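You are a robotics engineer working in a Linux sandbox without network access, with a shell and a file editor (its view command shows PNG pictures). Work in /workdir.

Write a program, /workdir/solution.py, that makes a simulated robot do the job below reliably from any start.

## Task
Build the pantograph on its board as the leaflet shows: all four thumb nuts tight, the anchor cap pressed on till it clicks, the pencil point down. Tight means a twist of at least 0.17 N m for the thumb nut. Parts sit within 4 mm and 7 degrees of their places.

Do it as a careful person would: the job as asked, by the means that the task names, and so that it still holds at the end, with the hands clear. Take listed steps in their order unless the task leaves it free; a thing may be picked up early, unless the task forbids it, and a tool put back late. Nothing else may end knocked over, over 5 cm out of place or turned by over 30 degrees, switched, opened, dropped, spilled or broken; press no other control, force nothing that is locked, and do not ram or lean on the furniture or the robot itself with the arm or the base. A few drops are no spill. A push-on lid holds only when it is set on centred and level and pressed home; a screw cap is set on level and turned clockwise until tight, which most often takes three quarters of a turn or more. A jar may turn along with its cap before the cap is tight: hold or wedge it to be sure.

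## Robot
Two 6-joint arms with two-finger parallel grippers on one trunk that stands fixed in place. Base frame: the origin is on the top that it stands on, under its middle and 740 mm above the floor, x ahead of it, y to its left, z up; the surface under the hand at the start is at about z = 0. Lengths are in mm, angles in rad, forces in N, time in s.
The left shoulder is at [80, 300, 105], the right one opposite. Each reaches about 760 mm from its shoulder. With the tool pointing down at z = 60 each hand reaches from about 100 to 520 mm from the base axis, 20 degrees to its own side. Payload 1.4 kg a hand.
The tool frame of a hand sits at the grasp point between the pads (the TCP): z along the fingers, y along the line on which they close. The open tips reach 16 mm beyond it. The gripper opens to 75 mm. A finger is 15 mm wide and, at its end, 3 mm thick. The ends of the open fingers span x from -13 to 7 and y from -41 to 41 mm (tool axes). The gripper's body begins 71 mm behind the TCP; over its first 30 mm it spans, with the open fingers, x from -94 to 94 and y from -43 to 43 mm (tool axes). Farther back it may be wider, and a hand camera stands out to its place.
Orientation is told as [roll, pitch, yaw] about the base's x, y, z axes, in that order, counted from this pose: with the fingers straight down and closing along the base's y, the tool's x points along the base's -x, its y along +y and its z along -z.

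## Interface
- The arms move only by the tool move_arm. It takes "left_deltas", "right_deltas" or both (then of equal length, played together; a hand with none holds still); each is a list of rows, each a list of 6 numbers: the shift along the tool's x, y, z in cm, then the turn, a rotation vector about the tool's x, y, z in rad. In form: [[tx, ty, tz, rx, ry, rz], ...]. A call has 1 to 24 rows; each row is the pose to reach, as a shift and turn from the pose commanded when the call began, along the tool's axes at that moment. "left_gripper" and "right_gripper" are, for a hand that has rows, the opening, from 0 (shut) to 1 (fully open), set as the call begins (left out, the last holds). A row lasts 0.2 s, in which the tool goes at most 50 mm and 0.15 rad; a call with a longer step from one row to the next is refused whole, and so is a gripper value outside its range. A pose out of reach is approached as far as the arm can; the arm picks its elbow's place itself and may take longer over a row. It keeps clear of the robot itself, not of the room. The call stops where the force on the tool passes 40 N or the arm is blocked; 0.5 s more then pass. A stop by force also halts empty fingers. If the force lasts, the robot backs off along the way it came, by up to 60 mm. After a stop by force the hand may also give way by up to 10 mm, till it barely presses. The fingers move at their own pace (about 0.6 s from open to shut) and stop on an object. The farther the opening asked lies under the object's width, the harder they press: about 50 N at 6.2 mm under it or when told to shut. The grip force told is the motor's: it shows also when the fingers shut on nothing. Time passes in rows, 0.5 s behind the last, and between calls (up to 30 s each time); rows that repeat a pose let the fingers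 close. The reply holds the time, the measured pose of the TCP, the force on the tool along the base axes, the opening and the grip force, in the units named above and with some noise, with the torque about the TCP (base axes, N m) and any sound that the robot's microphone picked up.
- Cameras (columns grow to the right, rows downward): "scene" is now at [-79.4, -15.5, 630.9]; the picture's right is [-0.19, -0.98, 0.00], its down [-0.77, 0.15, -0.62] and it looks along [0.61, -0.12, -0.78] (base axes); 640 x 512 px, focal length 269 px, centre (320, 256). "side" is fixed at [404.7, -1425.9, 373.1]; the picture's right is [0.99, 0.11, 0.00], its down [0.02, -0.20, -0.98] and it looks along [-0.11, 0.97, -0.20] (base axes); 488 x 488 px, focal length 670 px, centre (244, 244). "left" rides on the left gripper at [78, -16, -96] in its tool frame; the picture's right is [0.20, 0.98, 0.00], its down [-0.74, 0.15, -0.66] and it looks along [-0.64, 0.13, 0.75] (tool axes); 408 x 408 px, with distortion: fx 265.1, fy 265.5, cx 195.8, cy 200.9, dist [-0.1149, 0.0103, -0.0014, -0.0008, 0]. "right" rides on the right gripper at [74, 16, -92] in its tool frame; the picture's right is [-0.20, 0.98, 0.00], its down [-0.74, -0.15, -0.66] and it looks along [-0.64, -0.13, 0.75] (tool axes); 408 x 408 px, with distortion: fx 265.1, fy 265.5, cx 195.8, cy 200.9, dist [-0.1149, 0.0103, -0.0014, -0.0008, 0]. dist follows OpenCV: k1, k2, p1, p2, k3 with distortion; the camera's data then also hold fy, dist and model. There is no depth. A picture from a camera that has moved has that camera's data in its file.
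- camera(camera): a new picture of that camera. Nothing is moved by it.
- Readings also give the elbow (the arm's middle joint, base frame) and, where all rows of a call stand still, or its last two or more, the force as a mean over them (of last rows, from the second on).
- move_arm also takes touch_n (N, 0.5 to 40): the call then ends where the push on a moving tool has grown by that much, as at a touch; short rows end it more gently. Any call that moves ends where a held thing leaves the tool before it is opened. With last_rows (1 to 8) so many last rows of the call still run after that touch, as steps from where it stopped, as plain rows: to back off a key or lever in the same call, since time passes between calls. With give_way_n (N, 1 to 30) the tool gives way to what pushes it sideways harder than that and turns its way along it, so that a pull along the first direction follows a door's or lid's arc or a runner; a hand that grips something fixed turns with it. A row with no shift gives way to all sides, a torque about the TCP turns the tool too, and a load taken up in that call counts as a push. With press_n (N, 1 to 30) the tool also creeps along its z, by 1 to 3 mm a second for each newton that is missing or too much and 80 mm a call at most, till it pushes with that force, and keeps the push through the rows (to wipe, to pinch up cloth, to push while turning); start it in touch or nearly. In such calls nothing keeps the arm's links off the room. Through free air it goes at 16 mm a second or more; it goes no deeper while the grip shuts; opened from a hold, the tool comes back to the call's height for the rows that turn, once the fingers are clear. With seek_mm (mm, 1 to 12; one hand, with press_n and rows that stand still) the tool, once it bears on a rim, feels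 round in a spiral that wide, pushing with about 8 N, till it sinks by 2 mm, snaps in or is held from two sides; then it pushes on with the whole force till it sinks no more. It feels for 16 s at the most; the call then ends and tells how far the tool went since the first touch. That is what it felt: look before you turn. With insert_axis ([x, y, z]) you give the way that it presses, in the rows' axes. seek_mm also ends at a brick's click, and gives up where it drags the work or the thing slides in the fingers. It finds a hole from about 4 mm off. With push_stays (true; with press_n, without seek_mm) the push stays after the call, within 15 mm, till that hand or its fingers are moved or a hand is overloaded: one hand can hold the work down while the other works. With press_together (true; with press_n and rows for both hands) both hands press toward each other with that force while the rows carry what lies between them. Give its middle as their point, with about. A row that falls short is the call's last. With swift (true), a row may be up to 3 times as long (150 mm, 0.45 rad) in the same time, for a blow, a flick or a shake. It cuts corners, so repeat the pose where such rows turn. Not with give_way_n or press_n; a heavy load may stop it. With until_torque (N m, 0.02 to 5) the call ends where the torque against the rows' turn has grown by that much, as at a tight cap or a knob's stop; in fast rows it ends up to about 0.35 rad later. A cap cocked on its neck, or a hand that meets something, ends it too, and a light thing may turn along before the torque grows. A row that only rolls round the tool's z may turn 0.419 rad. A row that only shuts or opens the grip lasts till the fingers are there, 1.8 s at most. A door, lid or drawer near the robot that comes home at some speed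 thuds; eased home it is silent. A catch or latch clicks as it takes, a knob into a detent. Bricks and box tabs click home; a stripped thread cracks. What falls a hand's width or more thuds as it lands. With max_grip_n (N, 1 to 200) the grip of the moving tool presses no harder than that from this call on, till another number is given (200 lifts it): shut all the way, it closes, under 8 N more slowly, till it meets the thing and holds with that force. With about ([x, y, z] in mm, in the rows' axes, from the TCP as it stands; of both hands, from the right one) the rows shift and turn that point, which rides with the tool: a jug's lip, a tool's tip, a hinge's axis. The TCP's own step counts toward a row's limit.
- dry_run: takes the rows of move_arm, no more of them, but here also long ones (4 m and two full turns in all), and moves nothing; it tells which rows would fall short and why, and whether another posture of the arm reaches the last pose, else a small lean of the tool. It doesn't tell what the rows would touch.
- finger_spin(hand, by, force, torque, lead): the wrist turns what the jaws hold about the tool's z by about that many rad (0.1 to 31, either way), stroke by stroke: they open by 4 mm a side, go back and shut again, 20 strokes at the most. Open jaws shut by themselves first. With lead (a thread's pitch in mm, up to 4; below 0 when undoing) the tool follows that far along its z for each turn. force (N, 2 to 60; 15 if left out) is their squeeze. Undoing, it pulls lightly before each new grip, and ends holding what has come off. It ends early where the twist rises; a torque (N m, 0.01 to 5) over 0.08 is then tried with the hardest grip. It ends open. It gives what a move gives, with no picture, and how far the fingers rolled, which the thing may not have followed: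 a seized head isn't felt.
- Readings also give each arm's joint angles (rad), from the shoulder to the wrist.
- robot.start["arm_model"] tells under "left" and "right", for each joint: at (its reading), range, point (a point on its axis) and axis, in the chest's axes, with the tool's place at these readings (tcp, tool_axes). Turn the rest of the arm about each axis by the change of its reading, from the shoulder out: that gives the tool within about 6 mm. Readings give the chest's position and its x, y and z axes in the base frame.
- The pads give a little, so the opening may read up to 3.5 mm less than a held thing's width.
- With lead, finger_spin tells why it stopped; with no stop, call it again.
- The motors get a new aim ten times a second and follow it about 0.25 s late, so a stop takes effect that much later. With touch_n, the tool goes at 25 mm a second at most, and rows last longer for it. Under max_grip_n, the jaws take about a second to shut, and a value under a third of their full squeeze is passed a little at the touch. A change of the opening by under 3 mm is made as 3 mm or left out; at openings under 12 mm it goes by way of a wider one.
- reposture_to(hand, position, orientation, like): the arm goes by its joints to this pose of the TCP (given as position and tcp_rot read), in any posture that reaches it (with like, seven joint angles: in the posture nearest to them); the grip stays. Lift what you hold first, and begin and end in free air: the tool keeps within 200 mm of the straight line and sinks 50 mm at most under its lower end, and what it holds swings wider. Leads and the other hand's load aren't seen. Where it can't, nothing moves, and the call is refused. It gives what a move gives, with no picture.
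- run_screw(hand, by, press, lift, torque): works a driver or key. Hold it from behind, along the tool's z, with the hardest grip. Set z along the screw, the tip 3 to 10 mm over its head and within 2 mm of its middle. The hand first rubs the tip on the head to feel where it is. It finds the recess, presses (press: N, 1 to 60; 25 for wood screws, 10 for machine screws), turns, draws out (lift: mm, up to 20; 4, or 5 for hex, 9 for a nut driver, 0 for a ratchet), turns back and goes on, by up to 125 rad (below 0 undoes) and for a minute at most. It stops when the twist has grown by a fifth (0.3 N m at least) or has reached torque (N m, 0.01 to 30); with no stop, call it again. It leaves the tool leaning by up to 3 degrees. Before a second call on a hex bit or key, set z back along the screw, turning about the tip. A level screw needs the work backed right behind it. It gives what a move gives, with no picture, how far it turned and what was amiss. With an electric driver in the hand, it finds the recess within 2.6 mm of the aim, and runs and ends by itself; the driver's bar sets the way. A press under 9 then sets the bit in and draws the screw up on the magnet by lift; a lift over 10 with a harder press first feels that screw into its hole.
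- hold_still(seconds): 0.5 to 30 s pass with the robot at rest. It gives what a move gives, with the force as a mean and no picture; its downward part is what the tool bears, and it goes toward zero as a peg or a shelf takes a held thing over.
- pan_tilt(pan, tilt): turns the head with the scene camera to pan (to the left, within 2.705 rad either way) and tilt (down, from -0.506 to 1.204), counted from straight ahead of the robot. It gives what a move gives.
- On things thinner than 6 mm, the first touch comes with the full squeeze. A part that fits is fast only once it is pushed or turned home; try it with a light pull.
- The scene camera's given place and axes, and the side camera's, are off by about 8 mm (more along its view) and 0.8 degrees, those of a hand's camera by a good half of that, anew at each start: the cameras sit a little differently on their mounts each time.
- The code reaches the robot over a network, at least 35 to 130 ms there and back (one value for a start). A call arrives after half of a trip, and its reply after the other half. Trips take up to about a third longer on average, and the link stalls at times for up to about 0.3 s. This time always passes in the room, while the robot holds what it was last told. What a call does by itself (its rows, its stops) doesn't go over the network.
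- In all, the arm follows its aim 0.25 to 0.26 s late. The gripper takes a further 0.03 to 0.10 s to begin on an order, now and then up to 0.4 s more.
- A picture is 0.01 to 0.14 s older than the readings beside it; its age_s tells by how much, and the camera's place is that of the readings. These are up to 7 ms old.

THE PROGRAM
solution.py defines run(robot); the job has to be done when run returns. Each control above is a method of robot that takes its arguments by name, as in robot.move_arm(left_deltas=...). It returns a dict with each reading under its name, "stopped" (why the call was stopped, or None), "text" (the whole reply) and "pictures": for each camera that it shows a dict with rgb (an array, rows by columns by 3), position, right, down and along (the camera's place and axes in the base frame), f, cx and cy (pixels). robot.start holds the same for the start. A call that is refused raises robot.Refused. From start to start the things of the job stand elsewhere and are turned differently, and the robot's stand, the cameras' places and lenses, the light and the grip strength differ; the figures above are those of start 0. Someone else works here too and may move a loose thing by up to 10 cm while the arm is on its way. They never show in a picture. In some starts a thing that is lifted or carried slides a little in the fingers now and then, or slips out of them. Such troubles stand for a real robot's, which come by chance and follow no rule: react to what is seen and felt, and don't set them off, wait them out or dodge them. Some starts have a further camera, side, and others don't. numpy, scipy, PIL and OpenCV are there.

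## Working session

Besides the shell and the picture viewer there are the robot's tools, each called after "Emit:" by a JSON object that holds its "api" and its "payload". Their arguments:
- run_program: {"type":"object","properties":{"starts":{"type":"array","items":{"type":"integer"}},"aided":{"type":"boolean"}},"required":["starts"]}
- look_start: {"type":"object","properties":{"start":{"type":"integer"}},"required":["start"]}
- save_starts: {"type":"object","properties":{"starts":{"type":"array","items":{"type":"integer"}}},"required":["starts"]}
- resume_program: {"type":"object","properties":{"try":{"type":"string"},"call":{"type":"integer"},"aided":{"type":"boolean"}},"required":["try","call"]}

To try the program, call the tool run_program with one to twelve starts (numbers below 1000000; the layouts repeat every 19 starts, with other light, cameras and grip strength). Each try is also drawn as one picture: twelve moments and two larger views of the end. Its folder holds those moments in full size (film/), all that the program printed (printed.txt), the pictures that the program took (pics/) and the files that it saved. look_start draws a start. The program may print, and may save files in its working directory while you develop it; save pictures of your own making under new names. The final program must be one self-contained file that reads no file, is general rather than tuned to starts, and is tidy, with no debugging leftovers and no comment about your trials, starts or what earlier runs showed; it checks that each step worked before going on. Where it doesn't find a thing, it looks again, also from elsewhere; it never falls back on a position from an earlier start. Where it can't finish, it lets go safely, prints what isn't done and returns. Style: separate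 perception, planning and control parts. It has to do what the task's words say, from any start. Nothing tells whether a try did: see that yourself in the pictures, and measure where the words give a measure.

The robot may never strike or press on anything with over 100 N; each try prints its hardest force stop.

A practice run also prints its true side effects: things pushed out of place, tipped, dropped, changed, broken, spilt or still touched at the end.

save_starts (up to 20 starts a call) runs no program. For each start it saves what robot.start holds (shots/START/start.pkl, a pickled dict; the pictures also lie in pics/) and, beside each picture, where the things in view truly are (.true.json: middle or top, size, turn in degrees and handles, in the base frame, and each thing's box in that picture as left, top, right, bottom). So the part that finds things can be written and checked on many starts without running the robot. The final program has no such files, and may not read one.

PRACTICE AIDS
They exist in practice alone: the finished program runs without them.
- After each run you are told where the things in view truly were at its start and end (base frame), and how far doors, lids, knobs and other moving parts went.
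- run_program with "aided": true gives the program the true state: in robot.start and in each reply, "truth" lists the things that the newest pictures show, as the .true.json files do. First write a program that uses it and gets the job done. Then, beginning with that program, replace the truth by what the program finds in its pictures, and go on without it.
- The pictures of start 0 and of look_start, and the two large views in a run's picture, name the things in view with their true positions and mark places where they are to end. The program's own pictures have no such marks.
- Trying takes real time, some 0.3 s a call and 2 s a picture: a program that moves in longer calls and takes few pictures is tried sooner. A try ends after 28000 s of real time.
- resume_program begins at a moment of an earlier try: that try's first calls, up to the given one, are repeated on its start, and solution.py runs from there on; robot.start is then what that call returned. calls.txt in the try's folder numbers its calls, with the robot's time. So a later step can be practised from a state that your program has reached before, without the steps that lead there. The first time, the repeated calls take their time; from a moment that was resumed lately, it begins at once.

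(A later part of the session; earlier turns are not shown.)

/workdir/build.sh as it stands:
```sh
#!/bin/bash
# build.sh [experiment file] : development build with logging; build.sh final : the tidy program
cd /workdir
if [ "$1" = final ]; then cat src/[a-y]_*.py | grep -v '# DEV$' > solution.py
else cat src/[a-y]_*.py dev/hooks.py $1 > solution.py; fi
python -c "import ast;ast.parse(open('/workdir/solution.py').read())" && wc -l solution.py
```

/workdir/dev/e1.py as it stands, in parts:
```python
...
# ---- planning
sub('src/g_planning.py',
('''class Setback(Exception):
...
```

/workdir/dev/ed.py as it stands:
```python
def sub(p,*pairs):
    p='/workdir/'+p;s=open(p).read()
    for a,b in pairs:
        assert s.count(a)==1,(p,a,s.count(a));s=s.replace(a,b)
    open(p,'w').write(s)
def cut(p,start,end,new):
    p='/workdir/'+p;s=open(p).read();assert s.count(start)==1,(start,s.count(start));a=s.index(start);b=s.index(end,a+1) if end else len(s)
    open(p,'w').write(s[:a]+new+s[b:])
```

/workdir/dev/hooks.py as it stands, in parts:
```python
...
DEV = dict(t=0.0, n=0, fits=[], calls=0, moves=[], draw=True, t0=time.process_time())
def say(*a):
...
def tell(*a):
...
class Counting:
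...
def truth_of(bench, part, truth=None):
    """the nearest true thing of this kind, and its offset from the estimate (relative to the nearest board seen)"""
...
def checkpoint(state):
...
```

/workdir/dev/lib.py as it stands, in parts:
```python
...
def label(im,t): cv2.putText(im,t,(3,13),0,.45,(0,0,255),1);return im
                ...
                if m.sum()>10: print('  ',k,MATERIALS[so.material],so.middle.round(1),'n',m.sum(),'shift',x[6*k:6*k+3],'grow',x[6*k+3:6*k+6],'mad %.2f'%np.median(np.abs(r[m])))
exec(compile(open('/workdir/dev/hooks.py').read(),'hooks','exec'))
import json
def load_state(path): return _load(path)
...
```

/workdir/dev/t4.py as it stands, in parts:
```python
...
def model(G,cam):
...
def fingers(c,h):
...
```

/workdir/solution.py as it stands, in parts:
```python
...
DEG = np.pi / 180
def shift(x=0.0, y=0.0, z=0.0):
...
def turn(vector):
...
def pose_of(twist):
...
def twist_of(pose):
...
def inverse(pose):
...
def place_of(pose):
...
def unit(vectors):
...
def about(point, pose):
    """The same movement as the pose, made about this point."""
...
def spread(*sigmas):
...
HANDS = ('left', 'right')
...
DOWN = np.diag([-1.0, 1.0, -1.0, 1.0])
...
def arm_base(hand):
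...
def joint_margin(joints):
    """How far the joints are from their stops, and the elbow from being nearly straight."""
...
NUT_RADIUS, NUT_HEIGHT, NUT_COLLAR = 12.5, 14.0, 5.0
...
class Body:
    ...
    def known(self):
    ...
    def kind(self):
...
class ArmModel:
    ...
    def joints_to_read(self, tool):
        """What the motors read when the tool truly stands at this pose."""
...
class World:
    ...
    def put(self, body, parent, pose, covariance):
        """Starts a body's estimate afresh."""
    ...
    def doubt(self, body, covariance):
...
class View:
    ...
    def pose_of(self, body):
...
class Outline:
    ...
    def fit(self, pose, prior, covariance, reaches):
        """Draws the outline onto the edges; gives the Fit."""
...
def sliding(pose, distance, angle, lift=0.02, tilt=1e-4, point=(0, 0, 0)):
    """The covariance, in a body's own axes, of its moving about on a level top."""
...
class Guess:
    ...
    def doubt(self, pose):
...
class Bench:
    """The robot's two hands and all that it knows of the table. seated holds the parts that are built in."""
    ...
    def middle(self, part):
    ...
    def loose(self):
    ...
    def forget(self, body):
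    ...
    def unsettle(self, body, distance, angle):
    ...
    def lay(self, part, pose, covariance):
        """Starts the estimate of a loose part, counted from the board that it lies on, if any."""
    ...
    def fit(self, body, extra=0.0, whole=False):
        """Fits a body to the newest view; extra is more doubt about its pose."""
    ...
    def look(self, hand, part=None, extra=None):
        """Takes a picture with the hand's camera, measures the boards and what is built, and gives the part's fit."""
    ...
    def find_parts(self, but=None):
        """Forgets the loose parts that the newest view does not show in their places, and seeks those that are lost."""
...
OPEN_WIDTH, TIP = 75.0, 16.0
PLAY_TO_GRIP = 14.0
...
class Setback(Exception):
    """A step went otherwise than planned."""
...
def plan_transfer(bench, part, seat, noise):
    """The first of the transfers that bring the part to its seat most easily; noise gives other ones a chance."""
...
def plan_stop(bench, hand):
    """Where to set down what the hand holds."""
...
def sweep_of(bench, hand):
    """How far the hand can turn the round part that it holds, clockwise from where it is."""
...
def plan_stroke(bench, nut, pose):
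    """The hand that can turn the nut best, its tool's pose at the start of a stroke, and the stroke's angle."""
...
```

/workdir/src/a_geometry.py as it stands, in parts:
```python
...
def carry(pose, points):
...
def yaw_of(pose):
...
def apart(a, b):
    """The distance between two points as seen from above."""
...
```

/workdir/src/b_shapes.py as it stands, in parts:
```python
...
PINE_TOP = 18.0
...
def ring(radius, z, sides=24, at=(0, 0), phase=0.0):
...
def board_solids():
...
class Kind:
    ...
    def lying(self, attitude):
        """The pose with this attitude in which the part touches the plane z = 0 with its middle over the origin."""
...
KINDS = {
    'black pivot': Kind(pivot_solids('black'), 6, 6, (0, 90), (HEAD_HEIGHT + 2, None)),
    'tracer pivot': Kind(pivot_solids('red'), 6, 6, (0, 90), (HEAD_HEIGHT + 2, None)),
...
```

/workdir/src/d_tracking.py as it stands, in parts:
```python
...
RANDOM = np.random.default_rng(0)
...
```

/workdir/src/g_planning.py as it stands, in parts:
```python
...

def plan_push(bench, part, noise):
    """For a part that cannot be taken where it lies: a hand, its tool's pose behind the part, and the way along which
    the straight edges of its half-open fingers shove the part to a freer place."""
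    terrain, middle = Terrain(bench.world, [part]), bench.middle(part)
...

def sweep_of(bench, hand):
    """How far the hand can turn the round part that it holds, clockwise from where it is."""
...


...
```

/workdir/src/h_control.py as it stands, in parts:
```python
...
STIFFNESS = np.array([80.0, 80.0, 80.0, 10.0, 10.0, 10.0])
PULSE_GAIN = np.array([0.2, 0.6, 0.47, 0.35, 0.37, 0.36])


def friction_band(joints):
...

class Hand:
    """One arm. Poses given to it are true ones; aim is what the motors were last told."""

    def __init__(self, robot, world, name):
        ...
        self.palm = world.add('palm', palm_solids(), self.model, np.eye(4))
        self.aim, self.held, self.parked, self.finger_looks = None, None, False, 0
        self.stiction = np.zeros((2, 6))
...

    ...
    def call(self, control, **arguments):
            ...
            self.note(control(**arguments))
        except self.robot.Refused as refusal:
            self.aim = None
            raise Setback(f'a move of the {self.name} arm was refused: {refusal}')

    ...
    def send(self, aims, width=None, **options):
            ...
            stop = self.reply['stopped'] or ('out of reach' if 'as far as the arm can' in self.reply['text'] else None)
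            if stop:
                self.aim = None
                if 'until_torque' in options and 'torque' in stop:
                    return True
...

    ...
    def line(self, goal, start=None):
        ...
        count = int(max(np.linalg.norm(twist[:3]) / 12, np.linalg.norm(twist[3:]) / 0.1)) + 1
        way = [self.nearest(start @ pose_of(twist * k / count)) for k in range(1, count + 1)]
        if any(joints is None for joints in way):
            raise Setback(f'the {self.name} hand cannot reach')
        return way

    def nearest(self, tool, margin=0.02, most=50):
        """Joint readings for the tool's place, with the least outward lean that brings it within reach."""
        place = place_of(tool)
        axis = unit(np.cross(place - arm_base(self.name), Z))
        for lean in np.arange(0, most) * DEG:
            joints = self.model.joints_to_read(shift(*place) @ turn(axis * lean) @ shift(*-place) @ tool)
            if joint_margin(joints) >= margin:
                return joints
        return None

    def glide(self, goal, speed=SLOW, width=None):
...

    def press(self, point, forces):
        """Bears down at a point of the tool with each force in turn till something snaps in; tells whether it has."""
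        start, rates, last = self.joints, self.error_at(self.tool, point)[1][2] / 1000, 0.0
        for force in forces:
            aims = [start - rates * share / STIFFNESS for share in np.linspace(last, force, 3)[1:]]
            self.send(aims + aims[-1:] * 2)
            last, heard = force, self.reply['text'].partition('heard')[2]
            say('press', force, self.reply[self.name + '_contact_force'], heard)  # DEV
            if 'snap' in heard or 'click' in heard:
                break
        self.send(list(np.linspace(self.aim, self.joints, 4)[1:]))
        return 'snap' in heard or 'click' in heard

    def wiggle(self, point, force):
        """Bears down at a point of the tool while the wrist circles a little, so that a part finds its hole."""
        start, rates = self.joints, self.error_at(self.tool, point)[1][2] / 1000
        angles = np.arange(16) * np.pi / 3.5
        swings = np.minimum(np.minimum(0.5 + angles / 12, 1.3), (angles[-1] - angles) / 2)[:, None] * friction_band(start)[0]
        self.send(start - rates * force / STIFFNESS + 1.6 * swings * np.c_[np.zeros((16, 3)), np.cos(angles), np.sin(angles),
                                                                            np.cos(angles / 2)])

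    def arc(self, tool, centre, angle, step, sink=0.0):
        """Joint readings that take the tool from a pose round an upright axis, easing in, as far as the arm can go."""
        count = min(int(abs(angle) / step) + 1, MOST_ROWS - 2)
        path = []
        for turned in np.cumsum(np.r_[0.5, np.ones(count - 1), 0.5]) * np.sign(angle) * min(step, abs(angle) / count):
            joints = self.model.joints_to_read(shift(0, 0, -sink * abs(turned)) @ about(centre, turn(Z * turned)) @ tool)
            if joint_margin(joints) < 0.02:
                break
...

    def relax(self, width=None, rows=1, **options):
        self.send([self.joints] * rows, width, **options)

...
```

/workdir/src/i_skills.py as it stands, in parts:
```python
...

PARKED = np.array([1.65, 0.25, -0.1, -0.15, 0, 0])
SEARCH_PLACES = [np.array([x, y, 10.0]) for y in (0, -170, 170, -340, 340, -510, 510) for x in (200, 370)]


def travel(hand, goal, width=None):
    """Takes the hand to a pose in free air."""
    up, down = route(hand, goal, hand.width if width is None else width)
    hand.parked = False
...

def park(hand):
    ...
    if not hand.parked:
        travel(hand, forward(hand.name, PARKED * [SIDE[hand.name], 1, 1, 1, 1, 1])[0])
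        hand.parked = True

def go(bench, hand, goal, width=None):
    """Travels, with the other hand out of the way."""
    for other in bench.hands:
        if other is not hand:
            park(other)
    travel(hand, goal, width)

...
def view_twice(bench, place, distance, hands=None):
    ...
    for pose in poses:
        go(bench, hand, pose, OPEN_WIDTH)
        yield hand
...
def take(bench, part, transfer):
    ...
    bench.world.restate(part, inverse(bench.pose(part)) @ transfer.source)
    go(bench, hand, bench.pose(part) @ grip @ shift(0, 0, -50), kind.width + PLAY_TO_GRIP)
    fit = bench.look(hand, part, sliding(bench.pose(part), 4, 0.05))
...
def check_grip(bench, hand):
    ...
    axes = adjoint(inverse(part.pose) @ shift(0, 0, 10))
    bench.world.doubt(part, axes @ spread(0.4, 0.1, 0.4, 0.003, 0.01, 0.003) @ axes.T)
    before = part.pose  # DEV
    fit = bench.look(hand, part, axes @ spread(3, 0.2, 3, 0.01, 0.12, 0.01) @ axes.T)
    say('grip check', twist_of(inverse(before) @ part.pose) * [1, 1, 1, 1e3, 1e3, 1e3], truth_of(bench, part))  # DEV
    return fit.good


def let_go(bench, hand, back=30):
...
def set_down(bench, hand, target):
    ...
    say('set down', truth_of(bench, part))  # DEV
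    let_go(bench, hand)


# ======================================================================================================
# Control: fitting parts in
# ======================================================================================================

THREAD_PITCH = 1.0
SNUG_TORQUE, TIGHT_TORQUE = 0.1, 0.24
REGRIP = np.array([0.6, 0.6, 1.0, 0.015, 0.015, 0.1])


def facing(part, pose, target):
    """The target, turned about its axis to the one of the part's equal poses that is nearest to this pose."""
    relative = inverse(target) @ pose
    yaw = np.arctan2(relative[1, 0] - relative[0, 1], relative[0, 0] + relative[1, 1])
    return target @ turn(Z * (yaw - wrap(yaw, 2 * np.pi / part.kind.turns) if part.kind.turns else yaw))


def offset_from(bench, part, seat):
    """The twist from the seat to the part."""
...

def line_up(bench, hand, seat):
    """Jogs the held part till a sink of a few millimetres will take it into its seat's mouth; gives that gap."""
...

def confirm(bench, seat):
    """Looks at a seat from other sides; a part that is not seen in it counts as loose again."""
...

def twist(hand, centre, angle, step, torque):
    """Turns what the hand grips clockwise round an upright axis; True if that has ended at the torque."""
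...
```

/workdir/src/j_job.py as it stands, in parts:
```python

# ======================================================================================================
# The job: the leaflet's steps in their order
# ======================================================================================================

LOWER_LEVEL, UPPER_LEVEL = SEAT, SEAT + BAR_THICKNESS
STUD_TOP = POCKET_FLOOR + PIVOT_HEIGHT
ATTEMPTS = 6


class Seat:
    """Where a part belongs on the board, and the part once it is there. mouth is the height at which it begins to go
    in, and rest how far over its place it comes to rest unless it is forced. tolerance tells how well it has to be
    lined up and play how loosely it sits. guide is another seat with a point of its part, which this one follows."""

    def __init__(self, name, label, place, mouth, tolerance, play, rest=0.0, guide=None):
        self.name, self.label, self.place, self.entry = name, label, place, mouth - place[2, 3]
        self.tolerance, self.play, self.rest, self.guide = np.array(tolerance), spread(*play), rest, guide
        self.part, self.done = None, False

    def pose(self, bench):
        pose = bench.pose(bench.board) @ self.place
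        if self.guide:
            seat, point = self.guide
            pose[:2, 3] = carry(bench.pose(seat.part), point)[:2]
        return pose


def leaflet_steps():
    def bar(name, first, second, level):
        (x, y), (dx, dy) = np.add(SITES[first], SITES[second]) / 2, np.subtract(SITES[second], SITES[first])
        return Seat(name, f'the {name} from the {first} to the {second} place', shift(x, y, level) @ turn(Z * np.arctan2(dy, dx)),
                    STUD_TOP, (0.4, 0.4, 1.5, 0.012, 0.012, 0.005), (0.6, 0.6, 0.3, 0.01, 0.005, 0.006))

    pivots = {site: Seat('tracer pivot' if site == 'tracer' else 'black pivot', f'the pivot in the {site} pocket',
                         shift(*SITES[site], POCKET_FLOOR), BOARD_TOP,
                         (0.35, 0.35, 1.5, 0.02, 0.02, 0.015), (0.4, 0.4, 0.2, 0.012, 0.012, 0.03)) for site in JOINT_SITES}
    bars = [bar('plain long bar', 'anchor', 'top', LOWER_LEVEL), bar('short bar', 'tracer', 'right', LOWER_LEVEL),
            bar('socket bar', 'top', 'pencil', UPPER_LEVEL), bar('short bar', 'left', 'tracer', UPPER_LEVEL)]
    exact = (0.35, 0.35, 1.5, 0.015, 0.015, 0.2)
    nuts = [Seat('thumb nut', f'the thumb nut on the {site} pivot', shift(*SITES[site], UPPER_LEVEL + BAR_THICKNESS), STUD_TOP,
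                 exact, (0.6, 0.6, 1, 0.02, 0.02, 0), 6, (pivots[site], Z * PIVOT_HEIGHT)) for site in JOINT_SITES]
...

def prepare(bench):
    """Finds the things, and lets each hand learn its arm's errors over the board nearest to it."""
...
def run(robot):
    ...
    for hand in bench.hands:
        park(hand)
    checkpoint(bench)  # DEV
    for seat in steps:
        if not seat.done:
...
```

```bash
cd /workdir/dev; cat > e2.py <<'E'
from ed import *
sub('src/h_control.py',
('''    """One arm. Poses given to it are true ones; aim is what the motors were last told."""''',
'''    """One arm. Poses given to it are true ones. aim is what the motors were last told; a stop changes that for both
    arms, and it is then not known."""'''),
("self.aim, self.held, self.parked, self.finger_looks = None, None, False, 0","self.aim, self.held, self.other, self.parked, self.finger_looks = None, None, None, False, 0"),
("""        except self.robot.Refused as refusal:
            self.aim = None
""","""        except self.robot.Refused as refusal:
            self.aim = self.other.aim = None
"""),
("""            if stop:
                self.aim = None
""","""            if stop:
                self.aim = self.other.aim = None
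"""),
("""        place = place_of(tool)
        axis = unit(np.cross(place - arm_base(self.name), Z))
        for lean in np.arange(0, most) * DEG:
            joints = self.model.joints_to_read(shift(*place) @ turn(axis * lean) @ shift(*-place) @ tool)
            if joint_margin(joints) >= margin:
                return joints
        return None
""","""        for lean in np.arange(50) * DEG:
            joints = self.model.joints_to_read(about(place_of(tool), leaning_out(self, place_of(tool), lean)) @ tool)
            if joint_margin(joints) >= 0.02:
                return joints
        raise Setback(f'the {self.name} hand cannot reach')
"""),
("    def nearest(self, tool, margin=0.02, most=50):","    def nearest(self, tool):"),
("""        way = [self.nearest(start @ pose_of(twist * k / count)) for k in range(1, count + 1)]
        if any(joints is None for joints in way):
            raise Setback(f'the {self.name} hand cannot reach')
        return way
""","""        return [self.nearest(start @ pose_of(twist * k / count)) for k in range(1, count + 1)]
"""))
cut('src/h_control.py','    def press(self','    def relax(','''    def press(self, point, forces):
        """Bears down at a point of the tool with each force in turn till something snaps in; tells whether it has."""
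        start, rates, last = self.joints, self.error_at(self.tool, point)[1][2] / 1000, 0.0
        for force in forces:
            aims = [start - rates * share / STIFFNESS for share in np.linspace(last, force, 3)[1:]]
            with contextlib.suppress(Setback):
                self.send(aims + aims[-1:] * 2)
            last, heard = force, self.reply['text'].partition('heard')[2]
            snapped = 'snap' in heard or 'click' in heard
            say('press', force, self.reply[self.name + '_contact_force'], heard)  # DEV
            if snapped or self.aim is None:
                break
        if self.aim is not None:
            self.send(list(np.linspace(self.aim, self.joints, 4)[1:]))
        return snapped

    def screw(self, centre, angle, step):
        """Joint readings that take the tool clockwise round an upright thread, easing in, as far as the arm can go."""
        path = []
        for turned in eased(angle, step):
            screwed = shift(0, 0, -turned * THREAD_LEAD / (2 * np.pi)) @ about(centre, turn(-Z * turned))
            joints = self.model.joints_to_read(screwed @ self.tool)
            if joint_margin(joints) < 0.02:
                break
            path.append(joints)
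        return np.array(path).reshape(-1, 6)

''')
sub('src/h_control.py',
("PULSE_GAIN = np.array([0.2, 0.6, 0.47, 0.35, 0.37, 0.36])\n","PULSE_GAIN = np.array([0.2, 0.6, 0.47, 0.35, 0.37, 0.36])\nTHREAD_LEAD = 1.25\n"),
('''class Hand:''','''def eased(angle, step):
    """The angle row by row, as much of it as one call can take, with gentle ends."""
    count = min(int(angle / step) + 1, MOST_ROWS - 2)
    return np.cumsum(np.r_[0.5, np.ones(count - 1), 0.5]) * min(step, angle / count)


class Hand:'''))

sub('src/i_skills.py',
("def travel(hand, goal, width=None):","def travel(hand, goal, width=None, lowest=0.0):"),
("hand.width if width is None else width)","hand.width if width is None else width, lowest)"),
("1, 1, 1, 1, 1])[0])","1, 1, 1, 1, 1])[0], lowest=OVER_ALL)"),
("PARKED = np.array([1.65, 0.25, -0.1, -0.15, 0, 0])\n","PARKED = np.array([1.65, 0.25, -0.1, -0.15, 0, 0])\nOVER_ALL = 130.0\n"),
('''def go(bench, hand, goal, width=None):
    """Travels, with the other hand out of the way."""
    for other in bench.hands:
        if other is not hand:
            park(other)
''','''def go(hand, goal, width=None):
    """Travels, with the other hand out of the way."""
    park(hand.other)
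'''),
("        go(bench, hand, pose, OPEN_WIDTH)","        go(hand, pose, OPEN_WIDTH)"),
("    go(bench, hand, bench.pose(part) @ grip @ shift(0, 0, -50)","    go(hand, bench.pose(part) @ grip @ shift(0, 0, -50)"),
("""        park(hand)
    for pan in""","""        park(hand)
    bench.astray = False
    for pan in"""),
("""    bench.world.doubt(part, axes @ spread(0.4, 0.1, 0.4, 0.003, 0.01, 0.003) @ axes.T)
""","""    bench.world.doubt(part, axes @ spread(0.4, 0.1, 0.4, 0.003, 0.01, 0.003) @ axes.T)
    bench.world.doubt(part, spread(0, 0, 0, 0, 0, 0.05 * part.kind.is_pivot))
"""),
("""    fit = bench.look(hand, part, axes @ spread(3, 0.2, 3,""","""    bench.look(hand, part, axes @ spread(3, 0.2, 3,"""),
("""  # DEV
    return fit.good
""","""  # DEV
"""),
("""    let_go(bench, hand)


# ======""",'''    let_go(bench, hand)


def push_clear(bench, part, noise):
    """Shoves a part to a freer place with the backs of the fingers."""
    hand, start, way = plan_push(bench, part, noise)
    pose, near = bench.pose(part), bench.board_near(bench.middle(part))
    legs = np.linspace(0, 1, int(np.linalg.norm(way) / 35) + 2)
    goals = [inverse(bench.pose(near)) @ shift(*step) @ start for step in [Z * 24, *np.outer(legs, way)]]
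    go(hand, shift(0, 0, 45) @ start, PUSHING_WIDTH)
    bench.forget(part)
    for goal in goals:
        bench.look(hand)
        hand.glide(bench.pose(near) @ goal)
        hand.trim(bench.pose(near) @ goal, Z * 10, ROUGH * 0.7, tries=3)
    hand.glide(shift(*(Z * 35 - 8 * unit(way))) @ hand.tool, STEADY)
    bench.lay(part, shift(*way) @ pose, sliding(pose, 10, 0.3))


# ======'''))
cut('src/i_skills.py','THREAD_PITCH = 1.0','def facing(','''# Where a part does not go in, it is tried a little to each side, or turned if it is a pivot.
ASIDE = [shift(x, y) for x, y in ((0, 0), (0, 0), (0.8, 0), (-0.8, 0), (0, 0.8), (0, -0.8))]
ASKEW = [turn(Z * angle * DEG) for angle in (0, 0, 12, -12, 24, -24)]


''')
cut('src/i_skills.py','def line_up(','def confirm(','''def offset_seen(bench, hand, seat):
    """The held part's offset after a look. Only a bar is long enough to be measured well so near to its seat."""
    bench.look(hand, hand.held if hand.held.kind.is_bar else None)
    say('offset', offset_from(bench, hand.held, seat) * [1, 1, 1, 1e3, 1e3, 1e3], truth_of(bench, hand.held))  # DEV
    return offset_from(bench, hand.held, seat)


def line_up(bench, hand, seat):
    """Jogs the held part till a sink of a few millimetres will take it into its seat's mouth; gives that gap."""
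    part = hand.held
    for attempt in range(12):
        if offset_seen(bench, hand, seat)[2] < seat.entry + 0.5:
            hand.glide(shift(0, 0, seat.entry + 5 - offset_from(bench, part, seat)[2]) @ hand.tool)
        for jog in range(3):
            goal, point = tool_for(bench, part, seat, seat.entry), place_of(part.pose)
            gap = offset_from(bench, part, seat)[2] - seat.entry
            error, rates = hand.error_at(goal, point, hand.sunk(gap, point))
            error[2] = 4.0 - gap
            say('line up', error * [1, 1, 1, 1e3, 1e3, 1e3])  # DEV
            if not hand.correct(error, rates, seat.tolerance * (1 + 0.05 * attempt)):
                if not jog:
                    return gap
                break
            if np.all(np.abs(error) < 3 * seat.tolerance):
                break
    raise Setback(f'the {part.name} could not be lined up')


def lower_in(bench, hand, seat, gap):
    """Lowers the lined-up part as far as it goes without force; tells whether that is as far as it should."""
    part, point = hand.held, place_of(hand.held.pose)
    if seat.entry > 12:
        hand.sink(gap + 5, point)
        offset_seen(bench, hand, seat)
        for height in np.linspace(seat.entry - 5, 2, int(seat.entry / 12) + 1)[1:]:
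            hand.glide(tool_for(bench, part, seat, height), 12)
            if offset_seen(bench, hand, seat)[2] > height + 5:
                return False
    for push in (1.5, 3.5):
        hand.sink(offset_from(bench, part, seat)[2] - max(seat.rest - 2, 0), point, push)
        say('sunk', push)  # DEV
        offset = offset_seen(bench, hand, seat)
        if offset[2] < seat.rest + 2.5:
            return np.linalg.norm(offset[:2]) < 2.5
    return False


def insert(bench, hand, seat, target):
    """Brings the held part into its seat, still held."""
    part = hand.held
    hover = max(seat.entry + 20, 42 * part.kind.is_pivot)
    travel(hand, shift(0, 0, hover) @ target @ inverse(part.pose))
    try:
        for seat.trial in ASKEW if part.kind.is_pivot else ASIDE:
            check_grip(bench, hand)
            hand.glide(tool_for(bench, part, seat, seat.entry + 4))
            if lower_in(bench, hand, seat, line_up(bench, hand, seat)):
                return
            tell('NOT IN', part.name)  # DEV
            bench.unsettle(bench.board, 1, 0.005)
            hand.glide(shift(0, 0, hover - offset_from(bench, part, seat)[2]) @ hand.tool)
    finally:
        seat.trial = np.eye(4)
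    raise Setback(f'the {part.name} does not go in')


def leave_seated(bench, hand, seat, height=0.0):
    """Lets go of the part, and looks whether it sits where it belongs."""
    part = hand.held
    let_go(bench, hand)
    pose = shift(0, 0, height) @ facing(part, bench.pose(part), seat.pose(bench))
    bench.world.put(part, bench.board, inverse(bench.pose(bench.board)) @ pose, seat.play)
    bench.unsettle(bench.board, 1, 0.005)
    bench.seated.append(part)
    seat.part = part
    if not bench.look(hand, part).good:
        confirm(bench, seat)
    say('SEATED', part.name, offset_from(bench, part, seat) * [1, 1, 1, 1e3, 1e3, 1e3], truth_of(bench, part))  # DEV


''')
cut('src/i_skills.py','def twist(',None,'''# ======================================================================================================
# Control: screwing the nuts down
# ======================================================================================================

# In N m. The first two count beyond the joints' friction, the last is a reading with that friction in it.
SNUG_TORQUE, TIGHT_TORQUE, PROOF_TORQUE = 0.1, 0.22, 0.34
REGRIP = np.array([0.6, 0.6, 1.0, 0.015, 0.015, 0.1])
TURNING_WIDTH = 2 * NUT_RADIUS + 18


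def twist(hand, centre, angle, step, torque):
    """Turns what the hand grips clockwise round an upright axis; True if that has ended at the torque."""
    path = hand.screw(centre, angle, step)
    if len(path) < 2:
        raise Setback('the hand cannot turn the nut')
    aims = hand.leading(path + np.eye(6)[1] * 0.006)
    before = hand.tool  # DEV
    stopped = hand.send(aims + aims[-1:], until_torque=torque)
    say('twist %.0f of %.0f' % (-twist_of(hand.tool @ inverse(before))[5] / DEG % 360, angle / DEG), step, stopped, 'T', hand.reply[hand.name + '_torque'], 'F', hand.reply[hand.name + '_contact_force'], hand.width)  # DEV
    return stopped


def withstands(hand, centre):
    """Leans on a tightened nut degree by degree; True once it holds the proof torque."""
    path = hand.screw(centre, 20 * DEG, 1 * DEG)
    for aim in hand.leading(path)[2:-1] if len(path) > 4 else []:
        hand.send([aim] * 3)
        say('proof', hand.reply[hand.name + '_torque'], 'lag %.0f turned %.1f' % ((hand.aim - hand.joints)[5] * 1e3, (path[0] - hand.joints)[5] / DEG))  # DEV
        if hand.reply[hand.name + '_torque'][2] > PROOF_TORQUE:
            return True
    return False


def swing_back(hand, centre, start):
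    """Takes the open hand back round the nut to the start of a stroke, raised so that it keeps off the bars."""
    angle, raised = twist_of(start @ inverse(hand.tool) @ turn(-Z * 1.5))[5] + 1.5, shift(0, 0, 7) @ start
    arc = [hand.nearest(about(centre, turn(Z * (turned - angle))) @ raised) for turned in np.r_[0, eased(angle, 0.3)]]
    hand.follow(np.vstack([hand.pace(arc[:1], STEADY)[:-1], arc[1:-1], hand.pace([arc[-1], hand.nearest(start)], SLOW, arc[-2])]))


def tighten(bench, seat):
    """Screws a nut down stroke by stroke. Once it is snug, a slow stroke brings it to the torque."""
    nut, snug = seat.part, False
    hand, start, angle = plan_stroke(bench, nut, shift(*place_of(bench.pose(nut))))
    grip = shift(*-place_of(bench.pose(nut))) @ start

    def stance(back=0):
        return shift(*place_of(bench.pose(nut))) @ grip @ shift(0, 0, -back)

    say('STROKE', hand.name, angle / DEG, hand.model.joints_to_read(start))  # DEV
    go(hand, stance(22), TURNING_WIDTH)
    bench.look(hand, nut)
    hand.trim(stance(22), Z * 10, ROUGH)
    hand.glide(stance())
    for _ in range(int(9 * 2 * np.pi / angle) + 4):
        seen = bench.look(hand, nut).good
        hand.trim(stance(), Z * 10, REGRIP)
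        close_on(hand, nut.kind)
        stopped = twist(hand, bench.middle(nut), angle, *((0.035, TIGHT_TORQUE) if snug else (0.14, SNUG_TORQUE)))
        tight, snug = snug and stopped and withstands(hand, bench.middle(nut)), stopped
        hand.relax(TURNING_WIDTH, rows=2)
        bench.world.doubt(nut, spread(0.4, 0.4, 0.7, 0.005, 0.005, 0))
        bench.unsettle(bench.board, 0.7, 0.005)
        seen |= bench.look(hand, nut).good
        say('nut', offset_from(bench, nut, seat) * [1, 1, 1, 1e3, 1e3, 1e3], truth_of(bench, nut))  # DEV
        if tight or not seen:
            hand.glide(hand.tool @ shift(0, 0, -30), STEADY)
            if not tight:
                confirm(bench, seat)
            break
        swing_back(hand, bench.middle(nut), stance())
    if not tight or offset_from(bench, nut, seat)[2] > 3:
        raise Setback('a thumb nut is not tight')
''')

sub('src/j_job.py',
("ATTEMPTS = 6\n","ATTEMPTS = 7\nMISHAPS = (Setback, ArithmeticError, LookupError, ValueError)\n"),
("""    in, and rest how far over its place it comes to rest unless it is forced.""","""    in, and rest how far over its place it may stop while it is held."""),
("        self.part, self.done = None, False\n","        self.part, self.transfer, self.trial, self.done = None, None, np.eye(4), False\n"),
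("        return pose\n","        return pose @ self.trial\n"),
("(0.4, 0.4, 0.2, 0.012, 0.012, 0.03)) for site","(0.4, 0.4, 0.2, 0.012, 0.012, 0.03), 2) for site"))
cut('src/j_job.py','def prepare(',None,'''def prepare(bench, attempt):
    """Finds the things, and lets each hand learn its arm's errors over the board nearest to it."""
    for hand in bench.hands:
        if not hand.parked:
            hand.glide(shift(0, 0, max(150 - hand.tool[2, 3], 0)) @ hand.tool, STEADY)
    overview(bench)
    for hand in bench.hands:
        board = bench.board_near(arm_base(hand.name) + 250 * X)
        for _ in view_twice(bench, place_of(board.pose) + Z * PINE_TOP, 115 + 10 * attempt, [hand]):
            bench.look(hand)
            bench.find_parts()


def fetch(bench, seat, attempt):
    """Takes a part for the seat. It is pushed clear first where it cannot be taken as it lies, and set down on the way
    where it has to change hands or be turned over."""
    parts = sorted((part for part in bench.loose() if part.name == seat.name), key=lambda part: not part.known)
    part = parts[attempt // 2 % len(parts)]
    for _ in range(9):
        locate(bench, part)
        transfer = plan_transfer(bench, part, seat, min(attempt, 2))
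        if transfer is None:
            push_clear(bench, part, 1 + attempt)
            continue
        seat.transfer = transfer
        take(bench, part, transfer)
        if transfer.final:
            return
        set_down(bench, transfer.hand, transfer.target)
        checkpoint(bench)  # DEV
    raise Setback(f'the {part.name} could not be brought to its place')


def fit_in(bench, seat, attempt):
    """Puts a part in its seat. A nut is given its first turn and the cap is pressed home before they are let go."""
    if seat.transfer and seat.transfer.hand.held and not seat.transfer.final:
        set_down(bench, seat.transfer.hand, seat.transfer.target)
    if not any(hand.held for hand in bench.hands):
        fetch(bench, seat, attempt)
    hand, part = seat.transfer.hand, seat.transfer.hand.held
    insert(bench, hand, seat, seat.transfer.target)
    if seat.name == 'thumb nut':
        with contextlib.suppress(Setback):
            twist(hand, bench.middle(part), sweep_of(bench, hand), 0.14, SNUG_TORQUE)
    if seat.name == 'anchor cap' and not hand.press(place_of(part.pose), np.arange(6, 47, 5)):
        raise Setback('the anchor cap has not clicked')
    leave_seated(bench, hand, seat, seat.rest if seat.name == 'thumb nut' else 0)
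    checkpoint(bench)  # DEV


def carry_out(bench, seat, attempt):
    if seat.part is None:
        fit_in(bench, seat, attempt)
    if seat.name == 'thumb nut':
        tighten(bench, seat)
    seat.done = True
    tell('DONE', seat.label[4:], attempt)  # DEV


def free_hand(bench, hand, anyhow):
    """Gets a hand clear after a setback. What it holds is set down if it will stay as it is set, or anyhow."""
    part = hand.held
    if part and not holds(hand, part.kind):
        hand.held = None
        bench.forget(part)
    if hand.held:
        hand.glide(shift(0, 0, 30) @ hand.tool)
        stop = plan_stop(bench, hand, anyhow)
        if stop is not None:
            set_down(bench, hand, stop)
    elif not hand.parked:
        hand.relax(hand.width + PLAY_TO_GRIP if hand.squeeze > 5 else None, rows=2)
        hand.glide(hand.tool @ shift(0, 0, -30), STEADY)


def persist(bench, step):
    """Tries a step again and again, with the hands freed in between; the step is told how many attempts have failed."""
    for attempt in range(ATTEMPTS):
        try:
            if bench.astray:
                overview(bench)
            return step(attempt)
        except MISHAPS as mishap:
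            log_mishap(mishap)  # DEV
            if attempt == ATTEMPTS - 1:
                raise
            for hand in bench.hands:
                with contextlib.suppress(*MISHAPS):
                    free_hand(bench, hand, False)


def work(bench, steps):
    for seat in steps:
        if not seat.done:
            persist(bench, functools.partial(carry_out, bench, seat))
            checkpoint(bench)  # DEV


def withdraw(bench):
    """Lets go of whatever is held, and takes both hands away from the work."""
    for hand in bench.hands:
        for _ in range(3):
            with contextlib.suppress(*MISHAPS):
                if hand.held or hand.squeeze > 5:
                    free_hand(bench, hand, True)
                if not hand.held:
                    park(hand)


def run(robot):
    robot = Counting(robot)  # DEV
    bench, steps = Bench(robot), leaflet_steps()
    bench.steps = steps  # DEV
    try:
        persist(bench, functools.partial(prepare, bench))
        checkpoint(bench)  # DEV
        work(bench, steps)
    except MISHAPS as mishap:
        print(f'Stopped: {mishap}.')
    withdraw(bench)
    checkpoint(bench)  # DEV
    for seat in steps:
        if not seat.done:
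            print(f'Not done: {seat.label}.')
''')
open('/workdir/dev/hooks.py','a').write('''
import traceback
def log_mishap(m):
    if not isinstance(m, Setback): tell(traceback.format_exc()[-700:])
    tell('SETBACK', str(m)[:110])
''')
E
python e2.py && cd .. && ./build.sh && python -m pyflakes solution.py 2>&1 | head; grep -n "THREAD_PITCH\|\.arc(\|wiggle\|recover" solution.py
```

```text
2492 solution.py
python3.13: No module named pyflakes
2486:    path = hand.arc(hand.tool, bench.middle(nut), -4 * DEG, 0.035); aims = hand.leading(path); q = hand.joints[5]; hand.send(aims + aims[-1:] * 2)
```

```bash
cd /workdir/dev; rm -f ../tmp/probe; cat > q4.py <<'E'
exec(open('lib.py').read())
say=lambda *a:print('     ',*a)
b=load_state('/workdir/runs/032_start12/state801.pkl')
b.board.solids=board_solids()
for p in b.parts: p.solids=KINDS[p.name].solids
nut=[p for p in b.loose() if p.name=='thumb nut'][0];kind=nut.kind
for p in b.loose():
    if p is not nut: b.forget(p)
grips,against=grips_of(kind)
def at_edge(side,u,tilt,inward):
    n=turn(Z*side*np.pi/2);half=(120,110)[side%2]
    att=turn(Y*tilt*DEG*(1 if inward else -1));P=kind.lying(att);sk=carry(P,kind.skin)
    return b.pose(b.tray)@n@shift(half-sk[sk[:,2]<18,0].min()+.3,u,0)@P
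for tx,ty,yaw in((345,-390,-94),(310,-290,-86),(325,-270,-96)):
    b.tray.pose=shift(tx,ty,0)@turn(Z*yaw*DEG);b.board.pose=shift(340,ty+330,0)@turn(-Z*np.pi/2);b.rack.pose=shift(340,ty+660,0)@turn(-Z*np.pi/2)
    T=Terrain(b.world,[nut]);print('tray',tx,ty)
    for side in (3,):
        for u in(-90,0,90):
            for tilt,inw in((53,1),(90,1),(90,0)):
                P=at_edge(side,u,tilt,inw);c=stances(b.hands,T,kind,grips,P@kind.equals,12)+against[:,None]
                print('  ',side,place_of(P)[:2].round(),tilt,inw,'%.1f'%c.min())
                if c.min()>12:
                    b.lay(nut,P,np.zeros((6,6)));t=time.time()
                    try: h,s,w=plan_push(b,nut,1);print('       %.1fs'%(time.time()-t),'after',(stances(b.hands,T,kind,grips,shift(*w)@P@kind.equals,12)+against[:,None]).min(),'tilt',np.arccos(-s[2,2])/DEG)
                    except Setback as e: print('      ',e)
E
python q4.py
```

```text
tray 345 -390
   3 [ 238. -292.] 53 1 inf
      PUSH thumb nut cost 8.8 right from [ 230.08 -291.74   12.37] tool [ 223.48 -314.44   22.  ] by [ 3.49 49.88  0.  ]
       3.0s after inf tilt 0.0
   3 [ 241. -293.] 90 1 inf
      PUSH thumb nut cost 10.0 right from [ 231.77 -291.86   12.1 ] tool [ 225.17 -314.56   22.  ] by [ 4.19 59.85  0.  ]
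       3.4s after inf tilt 0.0
   3 [ 227. -292.] 90 0 inf
       the thumb nut can be neither taken nor moved
   3 [ 231. -382.] 53 1 inf
      PUSH thumb nut cost 10.1 right from [ 223.8  -381.52   12.37] tool [ 219.69 -404.39   22.  ] by [  9.77 139.66   0.  ]
       1.9s after inf tilt 0.0
   3 [ 235. -382.] 90 1 inf
      PUSH thumb nut cost 11.1 right from [ 225.49 -381.64   12.1 ] tool [ 218.89 -404.34   22.  ] by [ 10.46 149.63   0.  ]
       1.4s after inf tilt 0.0
   3 [ 221. -381.] 90 0 inf
       the thumb nut can be neither taken nor moved
   3 [ 225. -472.] 53 1 3.7
   3 [ 229. -472.] 90 1 4.1
   3 [ 215. -471.] 90 0 4.4
tray 310 -290
   3 [ 190. -208.] 53 1 inf
       the thumb nut can be neither taken nor moved
   3 [ 194. -208.] 90 1 inf
       the thumb nut can be neither taken nor moved
   3 [ 180. -209.] 90 0 inf
       the thumb nut can be neither taken nor moved
   3 [ 196. -298.] 53 1 inf
       the thumb nut can be neither taken nor moved
   3 [ 200. -298.] 90 1 inf
       the thumb nut can be neither taken nor moved
   3 [ 186. -299.] 90 0 inf
       the thumb nut can be neither taken nor moved
   3 [ 203. -388.] 53 1 inf
       the thumb nut can be neither taken nor moved
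   3 [ 206. -387.] 90 1 inf
       the thumb nut can be neither taken nor moved
   3 [ 192. -388.] 90 0 inf
       the thumb nut can be neither taken nor moved
tray 325 -270
   3 [ 221. -169.] 53 1 3.0
   3 [ 225. -169.] 90 1 4.1
   3 [ 211. -168.] 90 0 5.8
   3 [ 212. -258.] 53 1 inf
      PUSH thumb nut cost 18.7 right from [ 204.17 -257.3    12.37] tool [ 204.1  -234.07   22.  ] by [ -3.14 -29.84   0.  ]
       1.5s after inf tilt 0.0
   3 [ 215. -258.] 90 1 inf
      PUSH thumb nut cost 19.9 right from [ 205.86 -257.48   12.1 ] tool [ 203.3  -233.98   22.  ] by [ -3.14 -29.84   0.  ]
       1.9s after inf tilt 0.0
   3 [ 201. -257.] 90 0 inf
       the thumb nut can be neither taken nor moved
   3 [ 202. -348.] 53 1 inf
       the thumb nut can be neither taken nor moved
   3 [ 206. -348.] 90 1 inf
       the thumb nut can be neither taken nor moved
   3 [ 192. -347.] 90 0 inf
       the thumb nut can be neither taken nor moved
```

```bash
cd /workdir/dev; cat > e3.py <<'E'
from ed import *
cut('src/g_planning.py','def plan_push(','def sweep_of(','''def push_ways(bench, terrain, part):
    """For each heading, the shifts of a part along it, and how bad a place each of them leaves it in."""
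    middle, skin = bench.middle(part), carry(bench.pose(part), part.kind.skin)
    lengths, around = np.arange(0, 161, 10), np.vstack([ring(18, 0), ring(30, 0)])
    for yaw in yaw_of(bench.board_near(middle).pose) + np.arange(24) * 15 * DEG:
        ways = np.outer(lengths, turn(Z * yaw)[:3, 0])
        ends = middle + ways
        sunk = np.mean(terrain.under(skin + ways[:, None]) > skin[:, 2] + 2.5, 1)
        free = (sunk < sunk[0] + 0.04) & (ends[:, 0] > 100) & (abs(ends[:, 1]) < max(abs(middle[1]) + 20, 400))
        reach = np.min([apart(ends, arm_base(hand)) for hand in HANDS], 0)
        crowded = np.mean(terrain.under(ends[:, None] + around) > skin[:, 2].min() + 4, 1)
        costs = lengths / 60 + 8 * crowded + 0.2 * np.maximum(np.abs(reach - 297) - 83, 0)
        yield yaw, ways, np.where(np.cumprod(free) & (lengths >= 30), costs, np.inf)


def plan_push(bench, part, noise):
    """For a part that cannot be taken where it lies: a hand, its opening, its tool's pose behind the part, and the way
    along which it shoves the part to a freer place. The part lies against the edges of the half-open fingers, or else
    against the flat of the shut ones; they pass just over the table, or else catch the part's top."""
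    terrain, middle = Terrain(bench.world, [part]), bench.middle(part)
    skin, plans = carry(bench.pose(part), part.kind.skin) - middle * [1, 1, 0], []
    pushers = [(np.pi, PUSHING_WIDTH, 0), (np.pi / 2, 0, 1.5), (-np.pi / 2, 0, 1.5)]
    heights = [(max(skin[:, 2].min(), 0) + 6, 0), (skin[:, 2].max() - 4, 4)]
    for (yaw, ways, outcome), hand in itertools.product(push_ways(bench, terrain, part), bench.hands):
        behind = (skin @ turn(Z * yaw)[:3, 0]).min() - 11
        for (spin, width, against), lean in itertools.product(pushers, np.arange(-24, 25, 12) * DEG):
            attitude = leaning_out(hand, middle, lean) @ turn(Z * (yaw + spin)) @ DOWN @ shift(0, 0, -TIP)
            for (height, risk), aside in itertools.product(heights, (0, 3, -3, 6, -6)):
                start = shift(*middle[:2], height) @ shift(*carry(turn(Z * yaw), (behind, aside, 0))) @ attitude
                plans.append((hand, width, start, ways, outcome + against + risk + 0.5 * abs(aside) + noise * RANDOM.random()))
    best = (np.inf,)
    for hand, width, start, ways, costs in sorted(plans, key=lambda plan: plan[-1].min()):
        if costs.min() >= best[0]:
            break
        tools = start + np.pad(ways[..., None], ((0, 0), (0, 1), (3, 0)))
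        effort = np.maximum.accumulate(strain(hand, tools, 10))
        if (effort + costs).min() < best[0]:
            gaps = np.minimum.accumulate(terrain.gap(tools, gripper_points(width), 4.5))
            costs = np.where(gaps > 1, costs + effort + 0.5 * (4.5 - gaps), np.inf)
            best = min(best, (costs.min(), hand, width, start, ways[costs.argmin()]), key=lambda plan: plan[0])
    if not np.isfinite(best[0]):
        raise Setback(f'the {part.name} can be neither taken nor moved')
    say('PUSH', part.name, 'cost %.1f' % best[0], best[1].name, 'width', best[2], 'from', middle, 'tip', carry(best[3], Z * TIP) - middle * [1, 1, 0], 'z', best[3][:3, 2], 'by', best[4])  # DEV
    return best[1:]


''')
sub('src/i_skills.py',("hand, start, way = plan_push","hand, width, start, way = plan_push"),("@ start, PUSHING_WIDTH)","@ start, width)"),
("freer place with the backs of the fingers.","freer place."))
sub('dev/q4.py',("h,s,w=","h,_,s,w="),(",'tilt',np.arccos(-s[2,2])/DEG",""),("(325,-270,-96))","(291,-152,-96))"),("for side in (3,):","for side in (3,) if ty<-200 else (3,0):"))
E
python e3.py; python q4.py
```

```text
tray 345 -390
   3 [ 238. -292.] 53 1 inf
      PUSH thumb nut cost 8.8 right width 12.0 from [ 230.08 -291.74   12.37] tip [  4.53 -23.32  20.74] z [ 0.  0. -1.] by [-30.53 157.06   0.  ]
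       1.4s after 0.4470125048115875
   3 [ 241. -293.] 90 1 inf
      PUSH thumb nut cost 9.3 right width 12.0 from [ 231.77 -291.86   12.1 ] tip [  4.55 -23.41  20.2 ] z [ 0.  0. -1.] by [-30.53 157.06   0.  ]
       1.1s after 0.4034521446734365
   3 [ 227. -292.] 90 0 inf
      PUSH thumb nut cost 9.6 right width 12.0 from [ 236.76 -292.21   12.1 ] tip [  4.55 -23.41  20.2 ] z [ 0.  0. -1.] by [-28.62 147.24   0.  ]
       0.9s after 0.6684765412443492
   3 [ 231. -382.] 53 1 inf
      PUSH thumb nut cost 13.1 right width 12.0 from [ 223.8  -381.52   12.37] tip [ -7.6  -22.63   6.  ] z [ 0.  0. -1.] by [  9.77 139.66   0.  ]
       1.1s after inf
   3 [ 235. -382.] 90 1 inf
      PUSH thumb nut cost 14.1 right width 12.0 from [ 225.49 -381.64   12.1 ] tip [17.16 14.92 20.2 ] z [ 0.  0. -1.] by [-22.64 -19.68   0.  ]
       1.8s after 1.383782090773658
   3 [ 221. -381.] 90 0 inf
      PUSH thumb nut cost 14.5 right width 12.0 from [ 230.48 -381.99   12.1 ] tip [17.16 14.92 20.2 ] z [ 0.  0. -1.] by [-22.64 -19.68   0.  ]
       2.4s after 1.3835737955725822
   3 [ 225. -472.] 53 1 3.7
   3 [ 229. -472.] 90 1 4.1
   3 [ 215. -471.] 90 0 4.4
tray 310 -290
   3 [ 190. -208.] 53 1 inf
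      PUSH thumb nut cost 11.6 right width 12.0 from [ 182.52 -208.69   12.37] tip [ 15.84 -18.11  20.74] z [ 0.  0. -1.] by [-72.7  107.77   0.  ]
       3.1s after 0.9976461788946265
   3 [ 194. -208.] 90 1 inf
      PUSH thumb nut cost 10.3 right width 12.0 from [ 184.21 -208.58   12.1 ] tip [ 13.27 -19.67  20.2 ] z [ 0.  0. -1.] by [-72.7  107.77   0.  ]
       3.8s after 0.7058395155421298
   3 [ 180. -209.] 90 0 inf
      PUSH thumb nut cost 10.1 right width 12.0 from [ 189.2  -208.23   12.1 ] tip [ 13.27 -19.67  20.2 ] z [ 0.  0. -1.] by [-72.7  107.77   0.  ]
       5.1s after 0.7047895771536531
   3 [ 196. -298.] 53 1 inf
      PUSH thumb nut cost 13.6 right width 12.0 from [ 188.8  -298.48   12.37] tip [  1.61 -23.04  20.74] z [-0.21 -0.   -0.98] by [-11.16 159.61   0.  ]
       1.8s after 0.432980316362862
   3 [ 200. -298.] 90 1 inf
      PUSH thumb nut cost 14.6 right width 12.0 from [ 190.49 -298.36   12.1 ] tip [ -4.37 -23.46  20.2 ] z [-0.21 -0.   -0.98] by [-11.16 159.61   0.  ]
       1.3s after 0.3894163425173056
   3 [ 186. -299.] 90 0 inf
      PUSH thumb nut cost 30.1 right width 0 from [ 195.48 -298.01   12.1 ] tip [17.47  6.02 20.2 ] z [-0.21 -0.   -0.98] by [-28.37  -9.77   0.  ]
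       15.9s after inf
   3 [ 203. -388.] 53 1 inf
      PUSH thumb nut cost 18.6 right width 12.0 from [ 195.08 -388.26   12.37] tip [18.94 12.78 20.74] z [ 0.  0. -1.] by [-24.87 -16.78   0.  ]
       2.9s after 1.5775202326646962
   3 [ 206. -387.] 90 1 inf
      PUSH thumb nut cost 19.2 right width 12.0 from [ 196.77 -388.14   12.1 ] tip [18.43 12.43 20.2 ] z [ 0.  0. -1.] by [-24.87 -16.78   0.  ]
       3.6s after 2.9563322894797164
   3 [ 192. -388.] 90 0 inf
      PUSH thumb nut cost 17.9 right width 12.0 from [ 201.76 -387.79   12.1 ] tip [17.37 11.71 20.2 ] z [ 0.  0. -1.] by [-24.87 -16.78   0.  ]
       3.1s after 5.136929756798175
tray 291 -152
   3 [187. -51.] 53 1 2.7
   3 [191. -51.] 90 1 3.7
   3 [177. -50.] 90 0 5.5
   3 [ 178. -140.] 53 1 2.5
   3 [ 181. -140.] 90 1 3.5
   3 [ 167. -139.] 90 0 5.4
   3 [ 168. -230.] 53 1 inf
      PUSH thumb nut cost 25.7 right width 12.0 from [ 160.76 -228.81   12.37] tip [ 14.8  -18.28  20.74] z [-0.17 -0.12 -0.98] by [-25.17  31.09   0.  ]
       4.9s after inf
   3 [ 172. -230.] 90 1 inf
      PUSH thumb nut cost 33.9 right width 0 from [ 162.45 -228.98   12.1 ] tip [17.67 14.31 20.2 ] z [-0.33 -0.23 -0.91] by [-23.31 -18.88   0.  ]
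       14.2s after inf
   3 [ 158. -229.] 90 0 inf
      PUSH thumb nut cost 32.7 right width 0 from [ 167.42 -229.51   12.1 ] tip [17.67 14.31 20.2 ] z [-0.17 -0.11 -0.98] by [-23.31 -18.88   0.  ]
       14.6s after inf
   0 [ 189. -266.] 53 1 inf
      PUSH thumb nut cost 14.0 right width 0 from [ 187.75 -273.37   12.37] tip [-22.97   2.41  20.74] z [-0.4  -0.08 -0.91] by [89.51 -9.41  0.  ]
       5.5s after 2.279392731515813
   0 [ 189. -262.] 90 1 inf
      PUSH thumb nut cost 13.7 right width 0 from [ 187.93 -271.68   12.1 ] tip [-22.97   2.41  20.2 ] z [-0.4  -0.09 -0.91] by [89.51 -9.41  0.  ]
       4.7s after 3.2856629741813626
   0 [ 187. -276.] 90 0 inf
      PUSH thumb nut cost 31.5 right width 0 from [ 188.45 -266.71   12.1 ] tip [21.68  9.65 20.2 ] z [-0.2  -0.05 -0.98] by [-27.41 -12.2    0.  ]
       6.6s after inf
   0 [ 278. -275.] 53 1 2.3
   0 [ 278. -272.] 90 1 3.3
   0 [ 277. -286.] 90 0 5.3
   0 [ 368. -285.] 53 1 2.3
   0 [ 368. -281.] 90 1 3.3
   0 [ 366. -295.] 90 0 5.3
```

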